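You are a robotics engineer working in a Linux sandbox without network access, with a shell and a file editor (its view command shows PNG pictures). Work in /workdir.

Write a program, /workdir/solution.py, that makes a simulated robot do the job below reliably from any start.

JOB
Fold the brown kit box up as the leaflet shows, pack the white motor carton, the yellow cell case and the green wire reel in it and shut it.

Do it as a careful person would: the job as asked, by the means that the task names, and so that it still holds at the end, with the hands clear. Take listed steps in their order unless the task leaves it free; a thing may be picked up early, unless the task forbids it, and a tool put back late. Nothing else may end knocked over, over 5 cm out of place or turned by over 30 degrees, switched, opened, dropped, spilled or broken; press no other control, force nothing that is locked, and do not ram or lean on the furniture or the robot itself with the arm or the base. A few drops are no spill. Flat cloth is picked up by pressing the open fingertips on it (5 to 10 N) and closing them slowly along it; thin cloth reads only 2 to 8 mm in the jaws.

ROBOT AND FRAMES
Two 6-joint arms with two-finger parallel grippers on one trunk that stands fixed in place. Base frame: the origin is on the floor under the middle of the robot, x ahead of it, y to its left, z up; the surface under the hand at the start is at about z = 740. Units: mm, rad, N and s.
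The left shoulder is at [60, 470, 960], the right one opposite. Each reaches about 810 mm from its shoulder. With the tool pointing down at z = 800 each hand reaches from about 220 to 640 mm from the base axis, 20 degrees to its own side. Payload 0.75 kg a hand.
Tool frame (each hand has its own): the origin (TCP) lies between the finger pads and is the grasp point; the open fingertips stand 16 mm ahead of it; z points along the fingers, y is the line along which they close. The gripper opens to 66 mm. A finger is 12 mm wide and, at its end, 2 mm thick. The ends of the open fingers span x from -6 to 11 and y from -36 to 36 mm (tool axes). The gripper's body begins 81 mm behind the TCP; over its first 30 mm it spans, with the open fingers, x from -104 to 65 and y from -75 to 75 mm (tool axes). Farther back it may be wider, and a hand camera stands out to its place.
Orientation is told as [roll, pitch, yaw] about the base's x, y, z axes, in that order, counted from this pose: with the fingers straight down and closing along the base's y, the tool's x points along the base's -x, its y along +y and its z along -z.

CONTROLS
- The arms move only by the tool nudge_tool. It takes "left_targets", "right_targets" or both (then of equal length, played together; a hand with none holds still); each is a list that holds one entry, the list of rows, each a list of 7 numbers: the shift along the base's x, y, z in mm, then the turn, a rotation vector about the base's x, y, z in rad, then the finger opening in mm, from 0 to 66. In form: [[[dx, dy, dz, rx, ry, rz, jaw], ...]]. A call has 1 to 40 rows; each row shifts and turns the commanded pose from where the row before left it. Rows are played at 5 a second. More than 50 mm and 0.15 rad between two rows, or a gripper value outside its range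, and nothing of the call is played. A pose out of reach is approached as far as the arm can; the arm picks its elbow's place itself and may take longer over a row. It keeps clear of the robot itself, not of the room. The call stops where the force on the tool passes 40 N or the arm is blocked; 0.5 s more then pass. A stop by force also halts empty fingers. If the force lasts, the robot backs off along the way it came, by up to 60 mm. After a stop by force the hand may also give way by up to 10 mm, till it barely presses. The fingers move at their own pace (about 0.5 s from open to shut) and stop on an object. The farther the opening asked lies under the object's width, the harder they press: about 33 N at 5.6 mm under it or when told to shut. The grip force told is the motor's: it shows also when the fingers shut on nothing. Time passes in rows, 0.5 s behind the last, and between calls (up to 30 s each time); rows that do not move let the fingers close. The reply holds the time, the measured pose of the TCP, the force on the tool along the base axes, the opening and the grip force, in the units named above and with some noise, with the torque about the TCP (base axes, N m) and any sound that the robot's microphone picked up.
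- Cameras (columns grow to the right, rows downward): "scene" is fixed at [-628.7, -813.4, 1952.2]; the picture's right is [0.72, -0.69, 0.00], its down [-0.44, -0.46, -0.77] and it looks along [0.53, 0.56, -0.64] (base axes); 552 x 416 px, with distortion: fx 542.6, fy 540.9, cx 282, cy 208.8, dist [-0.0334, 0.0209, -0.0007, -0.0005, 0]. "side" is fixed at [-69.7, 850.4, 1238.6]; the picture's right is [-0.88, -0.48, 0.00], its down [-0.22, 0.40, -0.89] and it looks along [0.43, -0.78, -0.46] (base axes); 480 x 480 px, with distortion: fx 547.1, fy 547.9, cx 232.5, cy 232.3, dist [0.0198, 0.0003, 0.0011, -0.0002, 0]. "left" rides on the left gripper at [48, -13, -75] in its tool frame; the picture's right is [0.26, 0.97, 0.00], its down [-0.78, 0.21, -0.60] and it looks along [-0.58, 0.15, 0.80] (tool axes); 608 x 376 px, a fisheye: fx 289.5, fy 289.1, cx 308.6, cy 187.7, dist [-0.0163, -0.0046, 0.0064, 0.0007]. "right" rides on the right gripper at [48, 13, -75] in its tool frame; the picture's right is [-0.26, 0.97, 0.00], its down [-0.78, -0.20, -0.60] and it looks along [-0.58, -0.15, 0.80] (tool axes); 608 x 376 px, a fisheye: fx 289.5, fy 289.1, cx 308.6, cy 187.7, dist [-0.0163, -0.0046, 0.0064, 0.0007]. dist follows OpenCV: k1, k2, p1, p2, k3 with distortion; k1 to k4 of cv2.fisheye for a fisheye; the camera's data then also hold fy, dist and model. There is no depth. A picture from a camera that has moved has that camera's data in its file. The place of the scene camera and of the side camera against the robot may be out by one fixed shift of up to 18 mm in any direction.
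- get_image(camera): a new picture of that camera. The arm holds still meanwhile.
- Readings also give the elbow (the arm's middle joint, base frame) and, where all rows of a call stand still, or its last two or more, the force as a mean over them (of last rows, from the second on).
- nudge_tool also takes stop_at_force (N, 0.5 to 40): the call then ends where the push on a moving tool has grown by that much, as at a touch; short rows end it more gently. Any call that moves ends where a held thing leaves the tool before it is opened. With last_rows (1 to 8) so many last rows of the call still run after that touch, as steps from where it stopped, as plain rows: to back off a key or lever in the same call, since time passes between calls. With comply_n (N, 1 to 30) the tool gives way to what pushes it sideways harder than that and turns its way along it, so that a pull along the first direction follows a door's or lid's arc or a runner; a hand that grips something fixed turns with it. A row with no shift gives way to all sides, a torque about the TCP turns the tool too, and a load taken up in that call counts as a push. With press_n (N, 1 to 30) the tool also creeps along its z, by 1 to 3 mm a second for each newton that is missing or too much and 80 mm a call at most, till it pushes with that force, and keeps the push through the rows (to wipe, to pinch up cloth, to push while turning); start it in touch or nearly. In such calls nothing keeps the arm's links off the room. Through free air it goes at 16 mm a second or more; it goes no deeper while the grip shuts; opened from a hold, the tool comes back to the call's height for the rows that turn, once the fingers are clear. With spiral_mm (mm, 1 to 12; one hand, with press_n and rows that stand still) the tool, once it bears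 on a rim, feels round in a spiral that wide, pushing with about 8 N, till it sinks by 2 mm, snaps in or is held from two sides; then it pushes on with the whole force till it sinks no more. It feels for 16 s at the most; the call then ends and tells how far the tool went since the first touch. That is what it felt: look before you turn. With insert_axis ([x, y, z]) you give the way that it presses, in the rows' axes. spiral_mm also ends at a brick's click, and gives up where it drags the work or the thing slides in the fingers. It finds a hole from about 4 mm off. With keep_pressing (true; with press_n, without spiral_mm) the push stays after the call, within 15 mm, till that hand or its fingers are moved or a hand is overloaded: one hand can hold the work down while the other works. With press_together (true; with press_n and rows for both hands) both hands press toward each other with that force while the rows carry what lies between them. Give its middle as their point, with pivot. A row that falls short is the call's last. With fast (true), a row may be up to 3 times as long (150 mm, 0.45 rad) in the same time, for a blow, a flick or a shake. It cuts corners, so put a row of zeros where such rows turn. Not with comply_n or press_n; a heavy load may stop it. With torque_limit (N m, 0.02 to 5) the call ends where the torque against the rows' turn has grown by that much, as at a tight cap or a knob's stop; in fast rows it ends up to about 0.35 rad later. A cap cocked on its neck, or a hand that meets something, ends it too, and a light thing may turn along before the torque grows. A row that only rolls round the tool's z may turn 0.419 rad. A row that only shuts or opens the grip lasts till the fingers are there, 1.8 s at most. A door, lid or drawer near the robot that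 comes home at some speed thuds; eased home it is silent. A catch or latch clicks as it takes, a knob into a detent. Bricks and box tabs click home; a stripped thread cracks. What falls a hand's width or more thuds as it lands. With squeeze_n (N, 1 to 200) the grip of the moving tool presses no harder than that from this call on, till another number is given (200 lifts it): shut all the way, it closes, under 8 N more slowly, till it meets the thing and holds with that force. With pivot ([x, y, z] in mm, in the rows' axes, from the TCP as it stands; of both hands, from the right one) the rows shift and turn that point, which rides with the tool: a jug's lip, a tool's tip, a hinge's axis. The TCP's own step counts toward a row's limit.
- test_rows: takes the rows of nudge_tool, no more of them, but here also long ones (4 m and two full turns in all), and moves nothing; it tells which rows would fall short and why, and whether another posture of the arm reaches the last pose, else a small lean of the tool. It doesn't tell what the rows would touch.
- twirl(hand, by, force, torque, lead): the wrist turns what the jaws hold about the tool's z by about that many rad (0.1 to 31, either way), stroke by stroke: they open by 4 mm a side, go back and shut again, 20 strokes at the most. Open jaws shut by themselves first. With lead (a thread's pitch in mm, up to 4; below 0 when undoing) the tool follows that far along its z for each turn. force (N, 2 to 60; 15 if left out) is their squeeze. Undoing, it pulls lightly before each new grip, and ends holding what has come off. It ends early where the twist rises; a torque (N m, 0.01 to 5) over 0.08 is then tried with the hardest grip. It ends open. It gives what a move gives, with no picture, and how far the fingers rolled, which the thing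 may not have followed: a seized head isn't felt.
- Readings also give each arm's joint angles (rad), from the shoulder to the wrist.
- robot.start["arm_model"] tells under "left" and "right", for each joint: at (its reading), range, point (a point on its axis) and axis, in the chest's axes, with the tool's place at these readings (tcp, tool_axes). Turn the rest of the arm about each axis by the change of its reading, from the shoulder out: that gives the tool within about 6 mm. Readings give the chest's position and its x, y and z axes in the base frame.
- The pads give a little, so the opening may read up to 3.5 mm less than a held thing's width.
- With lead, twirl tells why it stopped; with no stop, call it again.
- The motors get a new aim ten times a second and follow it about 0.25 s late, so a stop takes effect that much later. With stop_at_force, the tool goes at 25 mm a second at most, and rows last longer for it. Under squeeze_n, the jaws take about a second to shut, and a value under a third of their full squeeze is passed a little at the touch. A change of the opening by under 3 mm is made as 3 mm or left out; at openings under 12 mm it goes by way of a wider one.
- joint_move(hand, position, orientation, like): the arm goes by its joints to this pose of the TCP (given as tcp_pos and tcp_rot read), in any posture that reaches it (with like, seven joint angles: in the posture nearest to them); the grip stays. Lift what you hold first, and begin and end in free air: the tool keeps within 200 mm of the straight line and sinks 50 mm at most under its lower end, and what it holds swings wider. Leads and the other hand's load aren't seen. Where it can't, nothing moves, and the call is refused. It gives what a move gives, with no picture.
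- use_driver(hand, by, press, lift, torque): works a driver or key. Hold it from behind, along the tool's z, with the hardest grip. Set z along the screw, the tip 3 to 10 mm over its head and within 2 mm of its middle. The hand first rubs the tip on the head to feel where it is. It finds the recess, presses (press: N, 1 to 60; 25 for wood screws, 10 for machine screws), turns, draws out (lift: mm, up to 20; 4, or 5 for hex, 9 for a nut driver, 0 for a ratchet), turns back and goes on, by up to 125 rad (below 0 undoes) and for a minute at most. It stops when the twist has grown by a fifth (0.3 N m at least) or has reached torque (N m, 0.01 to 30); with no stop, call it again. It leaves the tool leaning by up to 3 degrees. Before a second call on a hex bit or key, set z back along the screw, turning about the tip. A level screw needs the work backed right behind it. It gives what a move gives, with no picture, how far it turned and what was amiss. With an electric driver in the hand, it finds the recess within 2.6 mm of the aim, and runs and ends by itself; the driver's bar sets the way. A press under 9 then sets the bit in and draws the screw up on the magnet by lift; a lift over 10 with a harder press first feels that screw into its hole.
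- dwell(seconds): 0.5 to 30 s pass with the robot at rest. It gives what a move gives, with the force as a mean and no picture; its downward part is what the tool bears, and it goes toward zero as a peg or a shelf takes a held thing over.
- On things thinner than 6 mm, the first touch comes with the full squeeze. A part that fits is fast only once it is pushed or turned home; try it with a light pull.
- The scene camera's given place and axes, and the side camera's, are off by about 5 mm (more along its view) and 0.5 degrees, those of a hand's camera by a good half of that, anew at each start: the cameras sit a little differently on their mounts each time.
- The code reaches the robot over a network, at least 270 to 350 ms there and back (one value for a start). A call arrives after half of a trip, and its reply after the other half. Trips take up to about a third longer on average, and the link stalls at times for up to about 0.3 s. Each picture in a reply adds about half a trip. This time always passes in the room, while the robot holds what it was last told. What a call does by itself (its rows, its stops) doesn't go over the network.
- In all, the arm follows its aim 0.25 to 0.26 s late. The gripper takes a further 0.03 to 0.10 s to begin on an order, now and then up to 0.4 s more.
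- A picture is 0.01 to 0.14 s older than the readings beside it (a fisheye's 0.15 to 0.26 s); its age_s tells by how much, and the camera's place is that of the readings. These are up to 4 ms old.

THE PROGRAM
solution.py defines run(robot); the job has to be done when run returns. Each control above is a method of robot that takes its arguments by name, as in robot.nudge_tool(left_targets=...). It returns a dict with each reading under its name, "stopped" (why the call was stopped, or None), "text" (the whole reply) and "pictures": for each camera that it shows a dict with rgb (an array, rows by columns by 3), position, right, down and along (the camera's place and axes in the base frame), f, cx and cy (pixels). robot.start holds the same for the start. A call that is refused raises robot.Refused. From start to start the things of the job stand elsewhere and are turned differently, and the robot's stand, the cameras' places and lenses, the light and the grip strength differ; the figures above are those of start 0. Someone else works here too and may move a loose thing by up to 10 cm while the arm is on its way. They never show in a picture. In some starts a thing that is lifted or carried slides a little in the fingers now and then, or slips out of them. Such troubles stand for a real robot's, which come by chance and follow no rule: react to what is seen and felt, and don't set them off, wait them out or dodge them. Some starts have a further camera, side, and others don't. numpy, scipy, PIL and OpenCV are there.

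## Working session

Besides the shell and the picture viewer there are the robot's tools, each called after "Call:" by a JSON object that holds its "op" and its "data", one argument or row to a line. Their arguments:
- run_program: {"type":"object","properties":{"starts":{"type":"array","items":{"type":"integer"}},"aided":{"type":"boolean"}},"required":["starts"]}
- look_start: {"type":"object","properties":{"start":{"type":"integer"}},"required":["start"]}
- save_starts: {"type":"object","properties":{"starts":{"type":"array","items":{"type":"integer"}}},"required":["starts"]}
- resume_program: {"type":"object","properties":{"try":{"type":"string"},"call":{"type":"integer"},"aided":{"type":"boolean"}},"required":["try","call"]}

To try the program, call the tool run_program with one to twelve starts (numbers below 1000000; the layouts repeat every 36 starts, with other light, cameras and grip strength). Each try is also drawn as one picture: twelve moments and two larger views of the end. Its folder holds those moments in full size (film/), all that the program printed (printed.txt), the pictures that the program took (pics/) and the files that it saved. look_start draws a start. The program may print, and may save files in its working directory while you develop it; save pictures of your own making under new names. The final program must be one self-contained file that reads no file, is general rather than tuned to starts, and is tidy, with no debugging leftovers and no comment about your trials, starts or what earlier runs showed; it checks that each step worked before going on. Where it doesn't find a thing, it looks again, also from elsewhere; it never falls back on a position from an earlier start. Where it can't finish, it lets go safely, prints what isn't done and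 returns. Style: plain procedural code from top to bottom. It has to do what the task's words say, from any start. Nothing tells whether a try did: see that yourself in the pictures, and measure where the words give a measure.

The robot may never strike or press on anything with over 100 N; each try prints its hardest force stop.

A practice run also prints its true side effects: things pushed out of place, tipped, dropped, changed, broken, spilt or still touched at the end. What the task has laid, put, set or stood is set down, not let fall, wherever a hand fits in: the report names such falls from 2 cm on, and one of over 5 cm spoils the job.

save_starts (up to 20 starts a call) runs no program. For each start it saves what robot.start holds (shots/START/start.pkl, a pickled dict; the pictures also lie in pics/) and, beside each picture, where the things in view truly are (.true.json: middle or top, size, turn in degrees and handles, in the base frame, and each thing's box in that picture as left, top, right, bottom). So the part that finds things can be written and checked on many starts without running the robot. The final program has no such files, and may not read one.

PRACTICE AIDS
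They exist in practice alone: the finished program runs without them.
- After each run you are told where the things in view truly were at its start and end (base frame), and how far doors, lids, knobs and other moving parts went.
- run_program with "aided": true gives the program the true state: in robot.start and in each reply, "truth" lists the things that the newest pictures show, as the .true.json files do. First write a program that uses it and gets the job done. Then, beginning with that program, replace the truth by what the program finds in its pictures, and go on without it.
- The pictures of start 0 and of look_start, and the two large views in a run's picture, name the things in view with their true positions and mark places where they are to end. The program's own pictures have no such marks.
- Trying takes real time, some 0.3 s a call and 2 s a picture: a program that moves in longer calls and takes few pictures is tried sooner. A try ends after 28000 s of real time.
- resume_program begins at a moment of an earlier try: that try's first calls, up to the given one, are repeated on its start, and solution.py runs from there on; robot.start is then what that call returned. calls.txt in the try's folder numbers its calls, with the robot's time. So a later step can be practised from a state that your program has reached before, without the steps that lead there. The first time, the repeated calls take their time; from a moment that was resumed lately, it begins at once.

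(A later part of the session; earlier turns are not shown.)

Call:
{"op": "run_program", "data": {
  "starts": [0,3,5,8,16,21,26,33],
  "aided": true
}}

```text
start 0: the program ran to its end; ended at 1222 s after 652 calls; force stops 0; side effects: none; picture: runs/128_start0/film.png
truly, at the start (base frame, mm): brown kit box middle [279.0, 133.0, 741.0], turned 180.0 degrees; white motor carton middle [361.0, 479.0, 755.0], turned -155.0 degrees; brown kit box inside top [279.0, 131.0, 743.0], turned 180.0 degrees; yellow cell case middle [301.0, -301.0, 751.0], turned -146.0 degrees; green wire reel middle [394.0, 368.0, 754.0], turned -99.0 degrees; brown kit box back wall middle [279.0, 16.0, 741.0], turned to -0.0 degrees (shut 90.0, open 0.0); brown kit box right back ear middle [168.0, 17.0, 741.0], turned to 0.0 degrees (shut 90.0, open 0.0); brown kit box left back ear middle [389.0, 17.0, 741.0], turned to 0.0 degrees (shut 90.0, open 0.0); brown kit box right side middle [168.0, 133.0, 741.0], turned to 0.0 degrees (shut 90.0, open 0.0); brown kit box left side middle [390.0, 133.0, 741.0], turned to 0.0 degrees (shut 90.0, open 0.0); brown kit box lid middle [278.0, -95.0, 741.0], turned to 0.0 degrees (shut 90.0, open 0.0); brown kit box right lid wing middle [177.0, -98.0, 741.0], turned to 0.0 degrees (shut 90.0, open 0.0); brown kit box left lid wing middle [379.0, -98.0, 741.0], turned to 0.0 degrees (shut 90.0, open 0.0); brown kit box front wall middle [279.0, 249.0, 741.0], turned to -0.0 degrees (shut 90.0, open 0.0); brown kit box wall top middle [279.0, 277.0, 741.0], turned to -0.0 degrees (shut 90.0, open 0.0); brown kit box right front ear middle [168.0, 250.0, 741.0], turned to -0.0 degrees (shut 90.0, open 0.0)
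truly, at the end (base frame, mm): brown kit box middle [450.0, 7.0, 741.0], turned 91.0 degrees; white motor carton middle [465.0, 38.0, 758.0], turned 1.0 degrees; brown kit box inside top [448.0, 7.0, 743.0], turned 91.0 degrees; yellow cell case middle [467.0, -29.0, 754.0], turned 1.0 degrees; green wire reel middle [395.0, 5.0, 757.0], turned -67.0 degrees; brown kit box right side middle [448.0, 93.0, 766.0], turned to 90.4 degrees (shut 90.0, open 0.0); brown kit box right lid wing middle [446.0, 89.0, 768.0], turned to 87.9 degrees (shut 90.0, open 0.0); brown kit box left lid wing middle [449.0, -76.0, 768.0], turned to 88.1 degrees (shut 90.0, open 0.0); brown kit box left side middle [451.0, -79.0, 766.0], turned to 91.3 degrees (shut 90.0, open 0.0); brown kit box left back ear middle [363.0, -54.0, 765.0], turned to 89.7 degrees (shut 90.0, open 0.0); brown kit box lid middle [445.0, 7.0, 788.0], turned to 91.7 degrees (shut 90.0, open 0.0); brown kit box left front ear middle [539.0, -48.0, 765.0], turned to 89.6 degrees (shut 90.0, open 0.0); brown kit box back wall middle [358.0, 5.0, 766.0], turned to 90.2 degrees (shut 90.0, open 0.0); brown kit box wall top middle [538.0, 8.0, 791.0], turned to 85.2 degrees (shut 90.0, open 0.0); brown kit box inner wall middle [534.0, 8.0, 767.0], turned to 94.0 degrees (shut 90.0, open 0.0); brown kit box lid flap middle [530.0, 8.0, 765.0], turned to 91.3 degrees (shut 90.0, open 0.0)
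truly, parts that move: brown kit box back wall turns from 90 (shut) to 0 (open) degrees: -0 at the start, -2.2 to 90.5 on the way, 90.2 at the end; brown kit box right back ear turns from 90 (shut) to 0 (open) degrees: 0 at the start, -75.1 to 154.4 on the way, 90 at the end; brown kit box left back ear turns from 90 (shut) to 0 (open) degrees: 0 at the start, -75.6 to 155.6 on the way, 89.7 at the end; brown kit box right side turns from 90 (shut) to 0 (open) degrees: 0 at the start, 0 to 159.9 on the way, 90.4 at the end; brown kit box left side turns from 90 (shut) to 0 (open) degrees: 0 at the start, 0 to 160.1 on the way, 91.3 at the end; brown kit box lid turns from 90 (shut) to 0 (open) degrees: 0 at the start, -1.1 to 91.7 on the way, 91.7 at the end; brown kit box right lid wing turns from 90 (shut) to 0 (open) degrees: 0 at the start, 0 to 131.5 on the way, 87.9 at the end; brown kit box left lid wing turns from 90 (shut) to 0 (open) degrees: 0 at the start, -0.7 to 128 on the way, 88.1 at the end
folding the wing+ panel: the wing+ panel is not between the fingers
The box is folded, packed and shut.

start 3: the program ran to its end; ended at 1318 s after 674 calls; force stops 0; side effects: none; picture: runs/128_start3/film.png
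truly, at the start (base frame, mm): brown kit box middle [480.0, 70.0, 741.0], turned 148.0 degrees; white motor carton middle [461.0, 416.0, 755.0], turned -14.0 degrees; brown kit box inside top [479.0, 69.0, 743.0], turned 148.0 degrees; yellow cell case middle [417.0, -436.0, 751.0], turned -123.0 degrees; green wire reel middle [447.0, 294.0, 754.0], turned 146.0 degrees; brown kit box right lid wing middle [272.0, -72.0, 741.0], turned to 0.0 degrees (shut 90.0, open 0.0); brown kit box right back ear middle [324.0, 31.0, 741.0], turned to 0.0 degrees (shut 90.0, open 0.0); brown kit box lid middle [359.0, -123.0, 741.0], turned to -0.0 degrees (shut 90.0, open 0.0); brown kit box back wall middle [418.0, -29.0, 741.0], turned to -0.0 degrees (shut 90.0, open 0.0); brown kit box right front ear middle [448.0, 228.0, 741.0], turned to -0.0 degrees (shut 90.0, open 0.0); brown kit box right side middle [386.0, 129.0, 741.0], turned to 0.0 degrees (shut 90.0, open 0.0); brown kit box lid flap middle [303.0, -213.0, 741.0], turned to 0.0 degrees (shut 90.0, open 0.0); brown kit box left lid wing middle [443.0, -179.0, 741.0], turned to 0.0 degrees (shut 90.0, open 0.0); brown kit box left back ear middle [513.0, -87.0, 741.0], turned to 0.0 degrees (shut 90.0, open 0.0); brown kit box front wall middle [542.0, 169.0, 741.0], turned to -0.0 degrees (shut 90.0, open 0.0); brown kit box wall top middle [556.0, 192.0, 741.0], turned to -0.0 degrees (shut 90.0, open 0.0)
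truly, at the end (base frame, mm): brown kit box middle [468.0, 18.0, 741.0], turned 91.0 degrees; white motor carton middle [485.0, 51.0, 758.0], turned -179.0 degrees; brown kit box inside top [466.0, 18.0, 743.0], turned 91.0 degrees; yellow cell case middle [490.0, -12.0, 754.0], turned -179.0 degrees; green wire reel middle [416.0, 17.0, 757.0], turned -168.0 degrees; brown kit box right lid wing middle [464.0, 100.0, 769.0], turned to 88.0 degrees (shut 90.0, open 0.0); brown kit box right side middle [466.0, 104.0, 766.0], turned to 90.8 degrees (shut 90.0, open 0.0); brown kit box left lid wing middle [467.0, -65.0, 769.0], turned to 88.1 degrees (shut 90.0, open 0.0); brown kit box left side middle [470.0, -68.0, 766.0], turned to 91.3 degrees (shut 90.0, open 0.0); brown kit box right back ear middle [379.0, 75.0, 766.0], turned to 89.6 degrees (shut 90.0, open 0.0); brown kit box left back ear middle [381.0, -42.0, 765.0], turned to 89.6 degrees (shut 90.0, open 0.0); brown kit box right front ear middle [555.0, 76.0, 766.0], turned to 89.6 degrees (shut 90.0, open 0.0); brown kit box lid middle [463.0, 18.0, 788.0], turned to 91.9 degrees (shut 90.0, open 0.0); brown kit box left front ear middle [558.0, -37.0, 765.0], turned to 89.6 degrees (shut 90.0, open 0.0); brown kit box back wall middle [376.0, 16.0, 766.0], turned to 89.9 degrees (shut 90.0, open 0.0); brown kit box wall top middle [557.0, 19.0, 791.0], turned to 88.3 degrees (shut 90.0, open 0.0)
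truly, parts that move: brown kit box right lid wing turns from 90 (shut) to 0 (open) degrees: 0 at the start, 0 to 131.3 on the way, 88 at the end; brown kit box right back ear turns from 90 (shut) to 0 (open) degrees: 0 at the start, -74.8 to 153.9 on the way, 89.6 at the end; brown kit box lid turns from 90 (shut) to 0 (open) degrees: -0 at the start, -1.1 to 91.9 on the way, 91.9 at the end; brown kit box back wall turns from 90 (shut) to 0 (open) degrees: -0 at the start, -2.2 to 90.5 on the way, 89.9 at the end; brown kit box right front ear turns from 90 (shut) to 0 (open) degrees: -0 at the start, -74.9 to 154.3 on the way, 89.6 at the end; brown kit box right side turns from 90 (shut) to 0 (open) degrees: 0 at the start, -0.1 to 159.8 on the way, 90.8 at the end; brown kit box lid flap turns from 90 (shut) to 0 (open) degrees: 0 at the start, 0 to 158.6 on the way, 89.1 at the end; brown kit box left lid wing turns from 90 (shut) to 0 (open) degrees: 0 at the start, 0 to 128.4 on the way, 88.1 at the end
folding the wing+ panel: the wing+ panel is not between the fingers
The box is folded, packed and shut.

start 5: the program ran to its end; ended at 1409 s after 753 calls; force stops 2, the hardest at 40 N; side effects: none; picture: runs/128_start5/film.png
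truly, at the start (base frame, mm): brown kit box middle [467.0, 64.0, 741.0], turned 0.0 degrees; white motor carton middle [645.0, 442.0, 755.0], turned 177.0 degrees; brown kit box inside top [467.0, 66.0, 743.0], turned 0.0 degrees; yellow cell case middle [516.0, -276.0, 751.0], turned -17.0 degrees; green wire reel middle [476.0, 453.0, 754.0], turned 57.0 degrees; brown kit box left front ear middle [356.0, -54.0, 741.0], turned to -0.0 degrees (shut 90.0, open 0.0); brown kit box left side middle [356.0, 64.0, 741.0], turned to 0.0 degrees (shut 90.0, open 0.0); brown kit box front wall middle [467.0, -52.0, 741.0], turned to -0.0 degrees (shut 90.0, open 0.0); brown kit box wall top middle [467.0, -80.0, 741.0], turned to -0.0 degrees (shut 90.0, open 0.0); brown kit box inner wall middle [467.0, -108.0, 741.0], turned to 0.0 degrees (shut 90.0, open 0.0); brown kit box lid flap middle [467.0, 398.0, 741.0], turned to 0.0 degrees (shut 90.0, open 0.0); brown kit box lid middle [467.0, 291.0, 741.0], turned to 0.0 degrees (shut 90.0, open 0.0); brown kit box left lid wing middle [365.0, 294.0, 741.0], turned to 0.0 degrees (shut 90.0, open 0.0); brown kit box right lid wing middle [568.0, 295.0, 741.0], turned to 0.0 degrees (shut 90.0, open 0.0); brown kit box left back ear middle [356.0, 180.0, 741.0], turned to 0.0 degrees (shut 90.0, open 0.0); brown kit box right front ear middle [578.0, -54.0, 741.0], turned to -0.0 degrees (shut 90.0, open 0.0)
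truly, at the end (base frame, mm): brown kit box middle [456.0, -14.0, 741.0], turned 89.0 degrees; white motor carton middle [473.0, 17.0, 758.0], turned -1.0 degrees; brown kit box inside top [455.0, -14.0, 743.0], turned 89.0 degrees; yellow cell case middle [470.0, -48.0, 754.0], turned 179.0 degrees; green wire reel middle [401.0, -14.0, 757.0], turned 57.0 degrees; brown kit box left side middle [455.0, -100.0, 766.0], turned to 91.3 degrees (shut 90.0, open 0.0); brown kit box left lid wing middle [453.0, -97.0, 768.0], turned to 88.1 degrees (shut 90.0, open 0.0); brown kit box right side middle [458.0, 72.0, 766.0], turned to 91.3 degrees (shut 90.0, open 0.0); brown kit box right lid wing middle [455.0, 68.0, 768.0], turned to 88.1 degrees (shut 90.0, open 0.0); brown kit box left back ear middle [367.0, -72.0, 765.0], turned to 89.7 degrees (shut 90.0, open 0.0); brown kit box right back ear middle [369.0, 45.0, 765.0], turned to 89.7 degrees (shut 90.0, open 0.0); brown kit box left front ear middle [544.0, -72.0, 765.0], turned to 89.6 degrees (shut 90.0, open 0.0); brown kit box lid middle [451.0, -14.0, 787.0], turned to 91.8 degrees (shut 90.0, open 0.0); brown kit box right front ear middle [546.0, 41.0, 765.0], turned to 89.6 degrees (shut 90.0, open 0.0); brown kit box back wall middle [365.0, -13.0, 766.0], turned to 90.2 degrees (shut 90.0, open 0.0); brown kit box wall top middle [545.0, -16.0, 791.0], turned to 83.5 degrees (shut 90.0, open 0.0)
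truly, parts that move: brown kit box left front ear turns from 90 (shut) to 0 (open) degrees: -0 at the start, -73.9 to 154.6 on the way, 89.6 at the end; brown kit box left side turns from 90 (shut) to 0 (open) degrees: 0 at the start, 0 to 159.5 on the way, 91.3 at the end; brown kit box front wall turns from 90 (shut) to 0 (open) degrees: -0 at the start, -6.1 to 90.7 on the way, 89.5 at the end; brown kit box wall top turns from 90 (shut) to 0 (open) degrees: -0 at the start, -0 to 90 on the way, 83.5 at the end; brown kit box inner wall turns from 90 (shut) to 0 (open) degrees: 0 at the start, 0 to 140.5 on the way, 95.6 at the end; brown kit box lid flap turns from 90 (shut) to 0 (open) degrees: 0 at the start, -2.9 to 167.3 on the way, 98.7 at the end; brown kit box lid turns from 90 (shut) to 0 (open) degrees: 0 at the start, -1.2 to 91.9 on the way, 91.8 at the end; brown kit box left lid wing turns from 90 (shut) to 0 (open) degrees: 0 at the start, 0 to 129.2 on the way, 88.1 at the end
folding the side- panel: stopped in row 24 (left hand): the force on the tool passed its limit at 40 N (the readings are from after the stop); the commanded pose is now the measured one
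pressing the tabs home: stopped in row 3 (left hand): the force on the tool passed its limit at 40 N (the readings are from after the stop); the commanded pose is now the measured one
pressing the tabs home: the robot has eased off
rolling the front wall: a pose is out of reach
packing the motor carton: the motor carton is not in the fingers
The box is folded, packed and shut.

start 8: the program ran to its end; ended at 1232 s after 649 calls; force stops 0; side effects: none; picture: runs/128_start8/film.png
truly, at the start (base frame, mm): brown kit box middle [441.0, 72.0, 741.0], turned 174.0 degrees; white motor carton middle [570.0, 294.0, 755.0], turned 59.0 degrees; brown kit box inside top [441.0, 70.0, 743.0], turned 174.0 degrees; yellow cell case middle [561.0, -455.0, 751.0], turned -21.0 degrees; green wire reel middle [534.0, 426.0, 754.0], turned -53.0 degrees; brown kit box right lid wing middle [317.0, -147.0, 741.0], turned to 0.0 degrees (shut 90.0, open 0.0); brown kit box right back ear middle [319.0, -32.0, 741.0], turned to 0.0 degrees (shut 90.0, open 0.0); brown kit box lid middle [418.0, -154.0, 741.0], turned to 0.0 degrees (shut 90.0, open 0.0); brown kit box back wall middle [429.0, -44.0, 741.0], turned to -0.0 degrees (shut 90.0, open 0.0); brown kit box right front ear middle [343.0, 200.0, 741.0], turned to -0.0 degrees (shut 90.0, open 0.0); brown kit box front wall middle [453.0, 188.0, 741.0], turned to -0.0 degrees (shut 90.0, open 0.0); brown kit box wall top middle [456.0, 215.0, 741.0], turned to -0.0 degrees (shut 90.0, open 0.0); brown kit box lid flap middle [407.0, -260.0, 741.0], turned to 0.0 degrees (shut 90.0, open 0.0); brown kit box inner wall middle [459.0, 243.0, 741.0], turned to 0.0 degrees (shut 90.0, open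 0.0); brown kit box right side middle [330.0, 83.0, 741.0], turned to 0.0 degrees (shut 90.0, open 0.0); brown kit box left lid wing middle [518.0, -168.0, 741.0], turned to 0.0 degrees (shut 90.0, open 0.0)
truly, at the end (base frame, mm): brown kit box middle [459.0, 14.0, 741.0], turned 92.0 degrees; white motor carton middle [475.0, 46.0, 758.0], turned -179.0 degrees; brown kit box inside top [457.0, 14.0, 743.0], turned 92.0 degrees; yellow cell case middle [477.0, -18.0, 754.0], turned -179.0 degrees; green wire reel middle [405.0, 11.0, 757.0], turned -51.0 degrees; brown kit box right side middle [456.0, 100.0, 766.0], turned to 90.7 degrees (shut 90.0, open 0.0); brown kit box right lid wing middle [454.0, 97.0, 768.0], turned to 88.0 degrees (shut 90.0, open 0.0); brown kit box left lid wing middle [458.0, -69.0, 768.0], turned to 88.1 degrees (shut 90.0, open 0.0); brown kit box left side middle [461.0, -72.0, 766.0], turned to 91.2 degrees (shut 90.0, open 0.0); brown kit box right back ear middle [369.0, 70.0, 766.0], turned to 89.6 degrees (shut 90.0, open 0.0); brown kit box left back ear middle [372.0, -47.0, 765.0], turned to 89.6 degrees (shut 90.0, open 0.0); brown kit box right front ear middle [545.0, 73.0, 766.0], turned to 89.6 degrees (shut 90.0, open 0.0); brown kit box lid middle [454.0, 14.0, 788.0], turned to 91.9 degrees (shut 90.0, open 0.0); brown kit box left front ear middle [549.0, -40.0, 765.0], turned to 89.6 degrees (shut 90.0, open 0.0); brown kit box back wall middle [367.0, 12.0, 766.0], turned to 90.0 degrees (shut 90.0, open 0.0); brown kit box wall top middle [547.0, 16.0, 791.0], turned to 86.2 degrees (shut 90.0, open 0.0)
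truly, parts that move: brown kit box right lid wing turns from 90 (shut) to 0 (open) degrees: 0 at the start, 0 to 129.3 on the way, 88 at the end; brown kit box right back ear turns from 90 (shut) to 0 (open) degrees: 0 at the start, -75.4 to 154.3 on the way, 89.6 at the end; brown kit box lid turns from 90 (shut) to 0 (open) degrees: 0 at the start, -1.2 to 91.9 on the way, 91.9 at the end; brown kit box back wall turns from 90 (shut) to 0 (open) degrees: -0 at the start, -2.3 to 90.5 on the way, 90 at the end; brown kit box right front ear turns from 90 (shut) to 0 (open) degrees: -0 at the start, -75.4 to 154.3 on the way, 89.6 at the end; brown kit box front wall turns from 90 (shut) to 0 (open) degrees: -0 at the start, -7.4 to 90.7 on the way, 89.4 at the end; brown kit box wall top turns from 90 (shut) to 0 (open) degrees: -0 at the start, -0.1 to 90.4 on the way, 86.2 at the end; brown kit box lid flap turns from 90 (shut) to 0 (open) degrees: 0 at the start, -2.6 to 148 on the way, 88.4 at the end
The box is folded, packed and shut.

start 16: the program ran to its end; ended at 1329 s after 714 calls; force stops 1, the hardest at 40 N; side effects: none; picture: runs/128_start16/film.png
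truly, at the start (base frame, mm): brown kit box middle [477.0, 26.0, 741.0], turned -178.0 degrees; white motor carton middle [307.0, 267.0, 755.0], turned 98.0 degrees; brown kit box inside top [477.0, 25.0, 743.0], turned -178.0 degrees; yellow cell case middle [329.0, -467.0, 751.0], turned 97.0 degrees; green wire reel middle [425.0, 259.0, 754.0], turned 21.0 degrees; brown kit box right back ear middle [369.0, -92.0, 741.0], turned to 0.0 degrees (shut 90.0, open 0.0); brown kit box right lid wing middle [382.0, -207.0, 741.0], turned to 0.0 degrees (shut 90.0, open 0.0); brown kit box right front ear middle [362.0, 141.0, 741.0], turned to -0.0 degrees (shut 90.0, open 0.0); brown kit box back wall middle [480.0, -90.0, 741.0], turned to -0.0 degrees (shut 90.0, open 0.0); brown kit box right side middle [366.0, 23.0, 741.0], turned to 0.0 degrees (shut 90.0, open 0.0); brown kit box lid middle [483.0, -201.0, 741.0], turned to 0.0 degrees (shut 90.0, open 0.0); brown kit box front wall middle [473.0, 143.0, 741.0], turned to -0.0 degrees (shut 90.0, open 0.0); brown kit box wall top middle [473.0, 171.0, 741.0], turned to -0.0 degrees (shut 90.0, open 0.0); brown kit box inner wall middle [472.0, 198.0, 741.0], turned to 0.0 degrees (shut 90.0, open 0.0); brown kit box lid flap middle [487.0, -307.0, 741.0], turned to 0.0 degrees (shut 90.0, open 0.0); brown kit box left lid wing middle [585.0, -201.0, 741.0], turned to 0.0 degrees (shut 90.0, open 0.0)
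truly, at the end (base frame, mm): brown kit box middle [457.0, 19.0, 741.0], turned 92.0 degrees; white motor carton middle [473.0, 51.0, 758.0], turned -177.0 degrees; brown kit box inside top [455.0, 19.0, 743.0], turned 92.0 degrees; yellow cell case middle [469.0, -15.0, 754.0], turned 2.0 degrees; green wire reel middle [397.0, 17.0, 757.0], turned 69.0 degrees; brown kit box right side middle [453.0, 105.0, 766.0], turned to 90.6 degrees (shut 90.0, open 0.0); brown kit box right lid wing middle [451.0, 102.0, 768.0], turned to 88.0 degrees (shut 90.0, open 0.0); brown kit box left side middle [460.0, -67.0, 766.0], turned to 91.3 degrees (shut 90.0, open 0.0); brown kit box left lid wing middle [457.0, -64.0, 768.0], turned to 88.1 degrees (shut 90.0, open 0.0); brown kit box right back ear middle [366.0, 75.0, 766.0], turned to 89.7 degrees (shut 90.0, open 0.0); brown kit box left back ear middle [370.0, -42.0, 765.0], turned to 89.7 degrees (shut 90.0, open 0.0); brown kit box right front ear middle [543.0, 79.0, 766.0], turned to 89.6 degrees (shut 90.0, open 0.0); brown kit box lid middle [452.0, 19.0, 788.0], turned to 91.7 degrees (shut 90.0, open 0.0); brown kit box left front ear middle [547.0, -34.0, 765.0], turned to 89.6 degrees (shut 90.0, open 0.0); brown kit box back wall middle [365.0, 16.0, 766.0], turned to 90.2 degrees (shut 90.0, open 0.0); brown kit box wall top middle [545.0, 22.0, 791.0], turned to 86.5 degrees (shut 90.0, open 0.0)
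truly, parts that move: brown kit box right back ear turns from 90 (shut) to 0 (open) degrees: 0 at the start, -76.1 to 155.2 on the way, 89.7 at the end; brown kit box right lid wing turns from 90 (shut) to 0 (open) degrees: 0 at the start, 0 to 129.6 on the way, 88 at the end; brown kit box right front ear turns from 90 (shut) to 0 (open) degrees: -0 at the start, -76.1 to 154.7 on the way, 89.6 at the end; brown kit box back wall turns from 90 (shut) to 0 (open) degrees: -0 at the start, -2.3 to 90.5 on the way, 90.2 at the end; brown kit box right side turns from 90 (shut) to 0 (open) degrees: 0 at the start, 0 to 160.2 on the way, 90.6 at the end; brown kit box lid turns from 90 (shut) to 0 (open) degrees: 0 at the start, -1.2 to 91.7 on the way, 91.7 at the end; brown kit box front wall turns from 90 (shut) to 0 (open) degrees: -0 at the start, -5 to 90.7 on the way, 89.4 at the end; brown kit box wall top turns from 90 (shut) to 0 (open) degrees: -0 at the start, -0 to 95 on the way, 86.5 at the end
folding the side+ panel: stopped in row 17 (left hand): the force on the tool passed its limit at 40 N (the readings are from after the stop); the commanded pose is now the measured one
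folding the side- panel: the side- panel slipped from the fingers
The box is folded, packed and shut.

start 21: the program ran to its end; ended at 1220 s after 675 calls; force stops 1, the hardest at 40 N; side effects: none; picture: runs/128_start21/film.png
truly, at the start (base frame, mm): brown kit box middle [381.0, 94.0, 741.0], turned -173.0 degrees; white motor carton middle [355.0, 332.0, 755.0], turned 76.0 degrees; brown kit box inside top [381.0, 92.0, 743.0], turned -173.0 degrees; yellow cell case middle [362.0, -436.0, 751.0], turned -22.0 degrees; green wire reel middle [327.0, 449.0, 754.0], turned -23.0 degrees; brown kit box inner wall middle [361.0, 264.0, 741.0], turned to 0.0 degrees (shut 90.0, open 0.0); brown kit box wall top middle [364.0, 237.0, 741.0], turned to -0.0 degrees (shut 90.0, open 0.0); brown kit box right back ear middle [284.0, -34.0, 741.0], turned to 0.0 degrees (shut 90.0, open 0.0); brown kit box front wall middle [367.0, 209.0, 741.0], turned to -0.0 degrees (shut 90.0, open 0.0); brown kit box right front ear middle [257.0, 197.0, 741.0], turned to -0.0 degrees (shut 90.0, open 0.0); brown kit box right lid wing middle [307.0, -147.0, 741.0], turned to 0.0 degrees (shut 90.0, open 0.0); brown kit box back wall middle [394.0, -22.0, 741.0], turned to -0.0 degrees (shut 90.0, open 0.0); brown kit box left front ear middle [477.0, 223.0, 741.0], turned to -0.0 degrees (shut 90.0, open 0.0); brown kit box right side middle [270.0, 81.0, 741.0], turned to 0.0 degrees (shut 90.0, open 0.0); brown kit box lid middle [407.0, -132.0, 741.0], turned to 0.0 degrees (shut 90.0, open 0.0); brown kit box left side middle [491.0, 106.0, 741.0], turned to 0.0 degrees (shut 90.0, open 0.0)
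truly, at the end (base frame, mm): brown kit box middle [461.0, 11.0, 741.0], turned 90.0 degrees; white motor carton middle [475.0, 44.0, 758.0], turned -1.0 degrees; brown kit box inside top [459.0, 11.0, 743.0], turned 90.0 degrees; yellow cell case middle [477.0, -20.0, 754.0], turned 180.0 degrees; green wire reel middle [407.0, 11.0, 757.0], turned -22.0 degrees; brown kit box right lid wing middle [459.0, 93.0, 769.0], turned to 88.0 degrees (shut 90.0, open 0.0); brown kit box right side middle [461.0, 97.0, 766.0], turned to 90.8 degrees (shut 90.0, open 0.0); brown kit box left lid wing middle [459.0, -72.0, 769.0], turned to 88.1 degrees (shut 90.0, open 0.0); brown kit box left side middle [461.0, -75.0, 766.0], turned to 91.3 degrees (shut 90.0, open 0.0); brown kit box right back ear middle [373.0, 69.0, 766.0], turned to 89.6 degrees (shut 90.0, open 0.0); brown kit box left back ear middle [372.0, -48.0, 765.0], turned to 89.6 degrees (shut 90.0, open 0.0); brown kit box right front ear middle [549.0, 67.0, 766.0], turned to 89.6 degrees (shut 90.0, open 0.0); brown kit box lid middle [456.0, 11.0, 788.0], turned to 91.7 degrees (shut 90.0, open 0.0); brown kit box left front ear middle [549.0, -46.0, 765.0], turned to 89.6 degrees (shut 90.0, open 0.0); brown kit box back wall middle [369.0, 11.0, 766.0], turned to 89.9 degrees (shut 90.0, open 0.0); brown kit box wall top middle [549.0, 11.0, 791.0], turned to 86.0 degrees (shut 90.0, open 0.0)
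truly, parts that move: brown kit box inner wall turns from 90 (shut) to 0 (open) degrees: 0 at the start, 0 to 140.5 on the way, 93.1 at the end; brown kit box wall top turns from 90 (shut) to 0 (open) degrees: -0 at the start, -0.1 to 94.7 on the way, 86 at the end; brown kit box right back ear turns from 90 (shut) to 0 (open) degrees: 0 at the start, -77.6 to 154.1 on the way, 89.6 at the end; brown kit box front wall turns from 90 (shut) to 0 (open) degrees: -0 at the start, -5.5 to 90.7 on the way, 89.4 at the end; brown kit box right front ear turns from 90 (shut) to 0 (open) degrees: -0 at the start, -77.6 to 154.5 on the way, 89.6 at the end; brown kit box right lid wing turns from 90 (shut) to 0 (open) degrees: 0 at the start, 0 to 129.1 on the way, 88 at the end; brown kit box back wall turns from 90 (shut) to 0 (open) degrees: -0 at the start, -2.3 to 90.5 on the way, 89.9 at the end; brown kit box left front ear turns from 90 (shut) to 0 (open) degrees: -0 at the start, -74 to 154.8 on the way, 89.6 at the end
folding the side+ panel: stopped in row 18 (left hand): the force on the tool passed its limit at 40 N (the readings are from after the stop); the commanded pose is now the measured one
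folding the side+ panel: the side+ panel slipped from the fingers
The box is folded, packed and shut.

start 26: the program ran to its end; ended at 1249 s after 684 calls; force stops 3, the hardest at 41 N; side effects: none; picture: runs/128_start26/film.png
truly, at the start (base frame, mm): brown kit box middle [414.0, 55.0, 741.0], turned 166.0 degrees; white motor carton middle [483.0, 337.0, 755.0], turned 172.0 degrees; brown kit box inside top [414.0, 53.0, 743.0], turned 166.0 degrees; yellow cell case middle [324.0, -419.0, 751.0], turned -168.0 degrees; green wire reel middle [366.0, 291.0, 754.0], turned -172.0 degrees; brown kit box right front ear middle [335.0, 196.0, 741.0], turned to -0.0 degrees (shut 90.0, open 0.0); brown kit box wall top middle [450.0, 195.0, 741.0], turned to -0.0 degrees (shut 90.0, open 0.0); brown kit box inner wall middle [456.0, 221.0, 741.0], turned to 0.0 degrees (shut 90.0, open 0.0); brown kit box front wall middle [443.0, 168.0, 741.0], turned to -0.0 degrees (shut 90.0, open 0.0); brown kit box right side middle [306.0, 82.0, 741.0], turned to 0.0 degrees (shut 90.0, open 0.0); brown kit box right back ear middle [278.0, -30.0, 741.0], turned to 0.0 degrees (shut 90.0, open 0.0); brown kit box left front ear middle [551.0, 142.0, 741.0], turned to -0.0 degrees (shut 90.0, open 0.0); brown kit box right lid wing middle [260.0, -144.0, 741.0], turned to 0.0 degrees (shut 90.0, open 0.0); brown kit box back wall middle [386.0, -58.0, 741.0], turned to -0.0 degrees (shut 90.0, open 0.0); brown kit box lid middle [359.0, -166.0, 741.0], turned to 0.0 degrees (shut 90.0, open 0.0); brown kit box left side middle [522.0, 28.0, 741.0], turned to 0.0 degrees (shut 90.0, open 0.0)
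truly, at the end (base frame, mm): brown kit box middle [453.0, 16.0, 741.0], turned 91.0 degrees; white motor carton middle [468.0, 49.0, 758.0], turned 1.0 degrees; brown kit box inside top [451.0, 16.0, 743.0], turned 91.0 degrees; yellow cell case middle [468.0, -16.0, 754.0], turned 1.0 degrees; green wire reel middle [397.0, 15.0, 757.0], turned -156.0 degrees; brown kit box right side middle [451.0, 103.0, 766.0], turned to 90.6 degrees (shut 90.0, open 0.0); brown kit box right lid wing middle [449.0, 99.0, 768.0], turned to 88.0 degrees (shut 90.0, open 0.0); brown kit box left lid wing middle [452.0, -66.0, 768.0], turned to 88.1 degrees (shut 90.0, open 0.0); brown kit box left side middle [455.0, -69.0, 766.0], turned to 91.2 degrees (shut 90.0, open 0.0); brown kit box right back ear middle [363.0, 73.0, 766.0], turned to 89.6 degrees (shut 90.0, open 0.0); brown kit box left back ear middle [366.0, -44.0, 765.0], turned to 89.6 degrees (shut 90.0, open 0.0); brown kit box right front ear middle [540.0, 75.0, 766.0], turned to 89.6 degrees (shut 90.0, open 0.0); box leaflet middle [682.0, -126.0, 873.0], turned -97.0 degrees; brown kit box lid middle [448.0, 16.0, 788.0], turned to 91.9 degrees (shut 90.0, open 0.0); brown kit box left front ear middle [542.0, -38.0, 765.0], turned to 89.6 degrees (shut 90.0, open 0.0); brown kit box back wall middle [361.0, 14.0, 766.0], turned to 90.0 degrees (shut 90.0, open 0.0)
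truly, parts that move: brown kit box right front ear turns from 90 (shut) to 0 (open) degrees: -0 at the start, -75.3 to 154.7 on the way, 89.6 at the end; brown kit box wall top turns from 90 (shut) to 0 (open) degrees: -0 at the start, -0.1 to 95 on the way, 86.4 at the end; brown kit box inner wall turns from 90 (shut) to 0 (open) degrees: 0 at the start, 0 to 139 on the way, 92.7 at the end; brown kit box front wall turns from 90 (shut) to 0 (open) degrees: -0 at the start, -6.3 to 90.7 on the way, 89.4 at the end; brown kit box right side turns from 90 (shut) to 0 (open) degrees: 0 at the start, 0 to 160 on the way, 90.6 at the end; brown kit box right back ear turns from 90 (shut) to 0 (open) degrees: 0 at the start, -75.3 to 154.1 on the way, 89.6 at the end; brown kit box left front ear turns from 90 (shut) to 0 (open) degrees: -0 at the start, -73.8 to 154.7 on the way, 89.6 at the end; brown kit box right lid wing turns from 90 (shut) to 0 (open) degrees: 0 at the start, 0 to 129.3 on the way, 88 at the end
pressing the tabs home: stopped in row 3 (right hand): the force on the tool passed its limit at 41 N (the readings are from after the stop); the commanded pose is now the measured one
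pressing the tabs home: stopped in row 3 (right hand): the force on the tool passed its limit at 40 N (the readings are from after the stop); the commanded pose is now the measured one
pressing the tabs home: stopped in row 3 (right hand): the force on the tool passed its limit at 40 N (the readings are from after the stop); the commanded pose is now the measured one
The box is folded, packed and shut.

start 33: the program ran to its end; ended at 919 s after 485 calls; force stops 0; side effects: none; picture: runs/128_start33/film.png
truly, at the start (base frame, mm): brown kit box middle [442.0, 103.0, 741.0], turned 144.0 degrees; white motor carton middle [517.0, 388.0, 755.0], turned -101.0 degrees; brown kit box inside top [441.0, 102.0, 743.0], turned 144.0 degrees; yellow cell case middle [461.0, -284.0, 751.0], turned 27.0 degrees; green wire reel middle [378.0, 453.0, 754.0], turned 160.0 degrees; brown kit box back wall middle [374.0, 9.0, 741.0], turned to -0.0 degrees (shut 90.0, open 0.0); brown kit box lid middle [309.0, -80.0, 741.0], turned to 0.0 degrees (shut 90.0, open 0.0); brown kit box right back ear middle [285.0, 75.0, 741.0], turned to 0.0 degrees (shut 90.0, open 0.0); brown kit box left back ear middle [464.0, -56.0, 741.0], turned to 0.0 degrees (shut 90.0, open 0.0); brown kit box right lid wing middle [225.0, -24.0, 741.0], turned to 0.0 degrees (shut 90.0, open 0.0); brown kit box left lid wing middle [388.0, -143.0, 741.0], turned to 0.0 degrees (shut 90.0, open 0.0); brown kit box right side middle [352.0, 169.0, 741.0], turned to 0.0 degrees (shut 90.0, open 0.0); brown kit box left side middle [532.0, 38.0, 741.0], turned to 0.0 degrees (shut 90.0, open 0.0); brown kit box lid flap middle [246.0, -166.0, 741.0], turned to 0.0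 degrees (shut 90.0, open 0.0); brown kit box right front ear middle [422.0, 264.0, 741.0], turned to -0.0 degrees (shut 90.0, open 0.0); brown kit box front wall middle [511.0, 197.0, 741.0], turned to -0.0 degrees (shut 90.0, open 0.0)
truly, at the end (base frame, mm): brown kit box middle [421.0, -25.0, 741.0], turned 122.0 degrees; white motor carton middle [517.0, 388.0, 755.0], turned -101.0 degrees; brown kit box inside top [420.0, -26.0, 743.0], turned 122.0 degrees; yellow cell case middle [464.0, -389.0, 751.0], turned -1.0 degrees; green wire reel middle [378.0, 453.0, 754.0], turned 160.0 degrees; brown kit box left lid wing middle [311.0, -215.0, 833.0], turned to 0.2 degrees (shut 90.0, open 0.0); brown kit box lid flap middle [196.0, -168.0, 908.0], turned to 1.4 degrees (shut 90.0, open 0.0); brown kit box lid middle [258.0, -128.0, 831.0], turned to 13.1 degrees (shut 90.0, open 0.0); brown kit box left back ear middle [377.0, -122.0, 765.0], turned to 88.1 degrees (shut 90.0, open 0.0); brown kit box left side middle [467.0, -97.0, 766.0], turned to 91.5 degrees (shut 90.0, open 0.0); brown kit box back wall middle [326.0, -85.0, 755.0], turned to 32.9 degrees (shut 90.0, open 0.0); brown kit box right front ear middle [465.0, 71.0, 766.0], turned to 89.6 degrees (shut 90.0, open 0.0); brown kit box right side middle [375.0, 48.0, 766.0], turned to 90.8 degrees (shut 90.0, open 0.0); brown kit box wall top middle [496.0, 23.0, 791.0], turned to 79.0 degrees (shut 90.0, open 0.0); brown kit box right lid wing middle [202.0, -44.0, 833.0], turned to 0.1 degrees (shut 90.0, open 0.0); brown kit box right back ear middle [314.0, -23.0, 766.0], turned to 87.9 degrees (shut 90.0, open 0.0)
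truly, parts that move: brown kit box back wall turns from 90 (shut) to 0 (open) degrees: -0 at the start, -2.3 to 36.7 on the way, 32.9 at the end; brown kit box lid turns from 90 (shut) to 0 (open) degrees: 0 at the start, -1.1 to 39.5 on the way, 13.1 at the end; brown kit box right back ear turns from 90 (shut) to 0 (open) degrees: 0 at the start, -72.9 to 154.4 on the way, 87.9 at the end; brown kit box left back ear turns from 90 (shut) to 0 (open) degrees: 0 at the start, -73.6 to 155 on the way, 88.1 at the end; brown kit box right lid wing turns from 90 (shut) to 0 (open) degrees: 0 at the start, 0 to 0.2 on the way, 0.1 at the end; brown kit box left lid wing turns from 90 (shut) to 0 (open) degrees: 0 at the start, 0 to 0.2 on the way, 0.2 at the end; brown kit box right side turns from 90 (shut) to 0 (open) degrees: 0 at the start, 0 to 159.2 on the way, 90.8 at the end; brown kit box left side turns from 90 (shut) to 0 (open) degrees: 0 at the start, 0 to 159.5 on the way, 91.5 at the end
folding the wing+ panel: the wing+ panel is not between the fingers
folding the wing+ panel: the right hand cannot reach the place
folding the wing+ panel: the right hand cannot reach the place
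folding the wing+ panel: the right hand cannot reach the place
Not done: folding the wing+ panel did not work.
```

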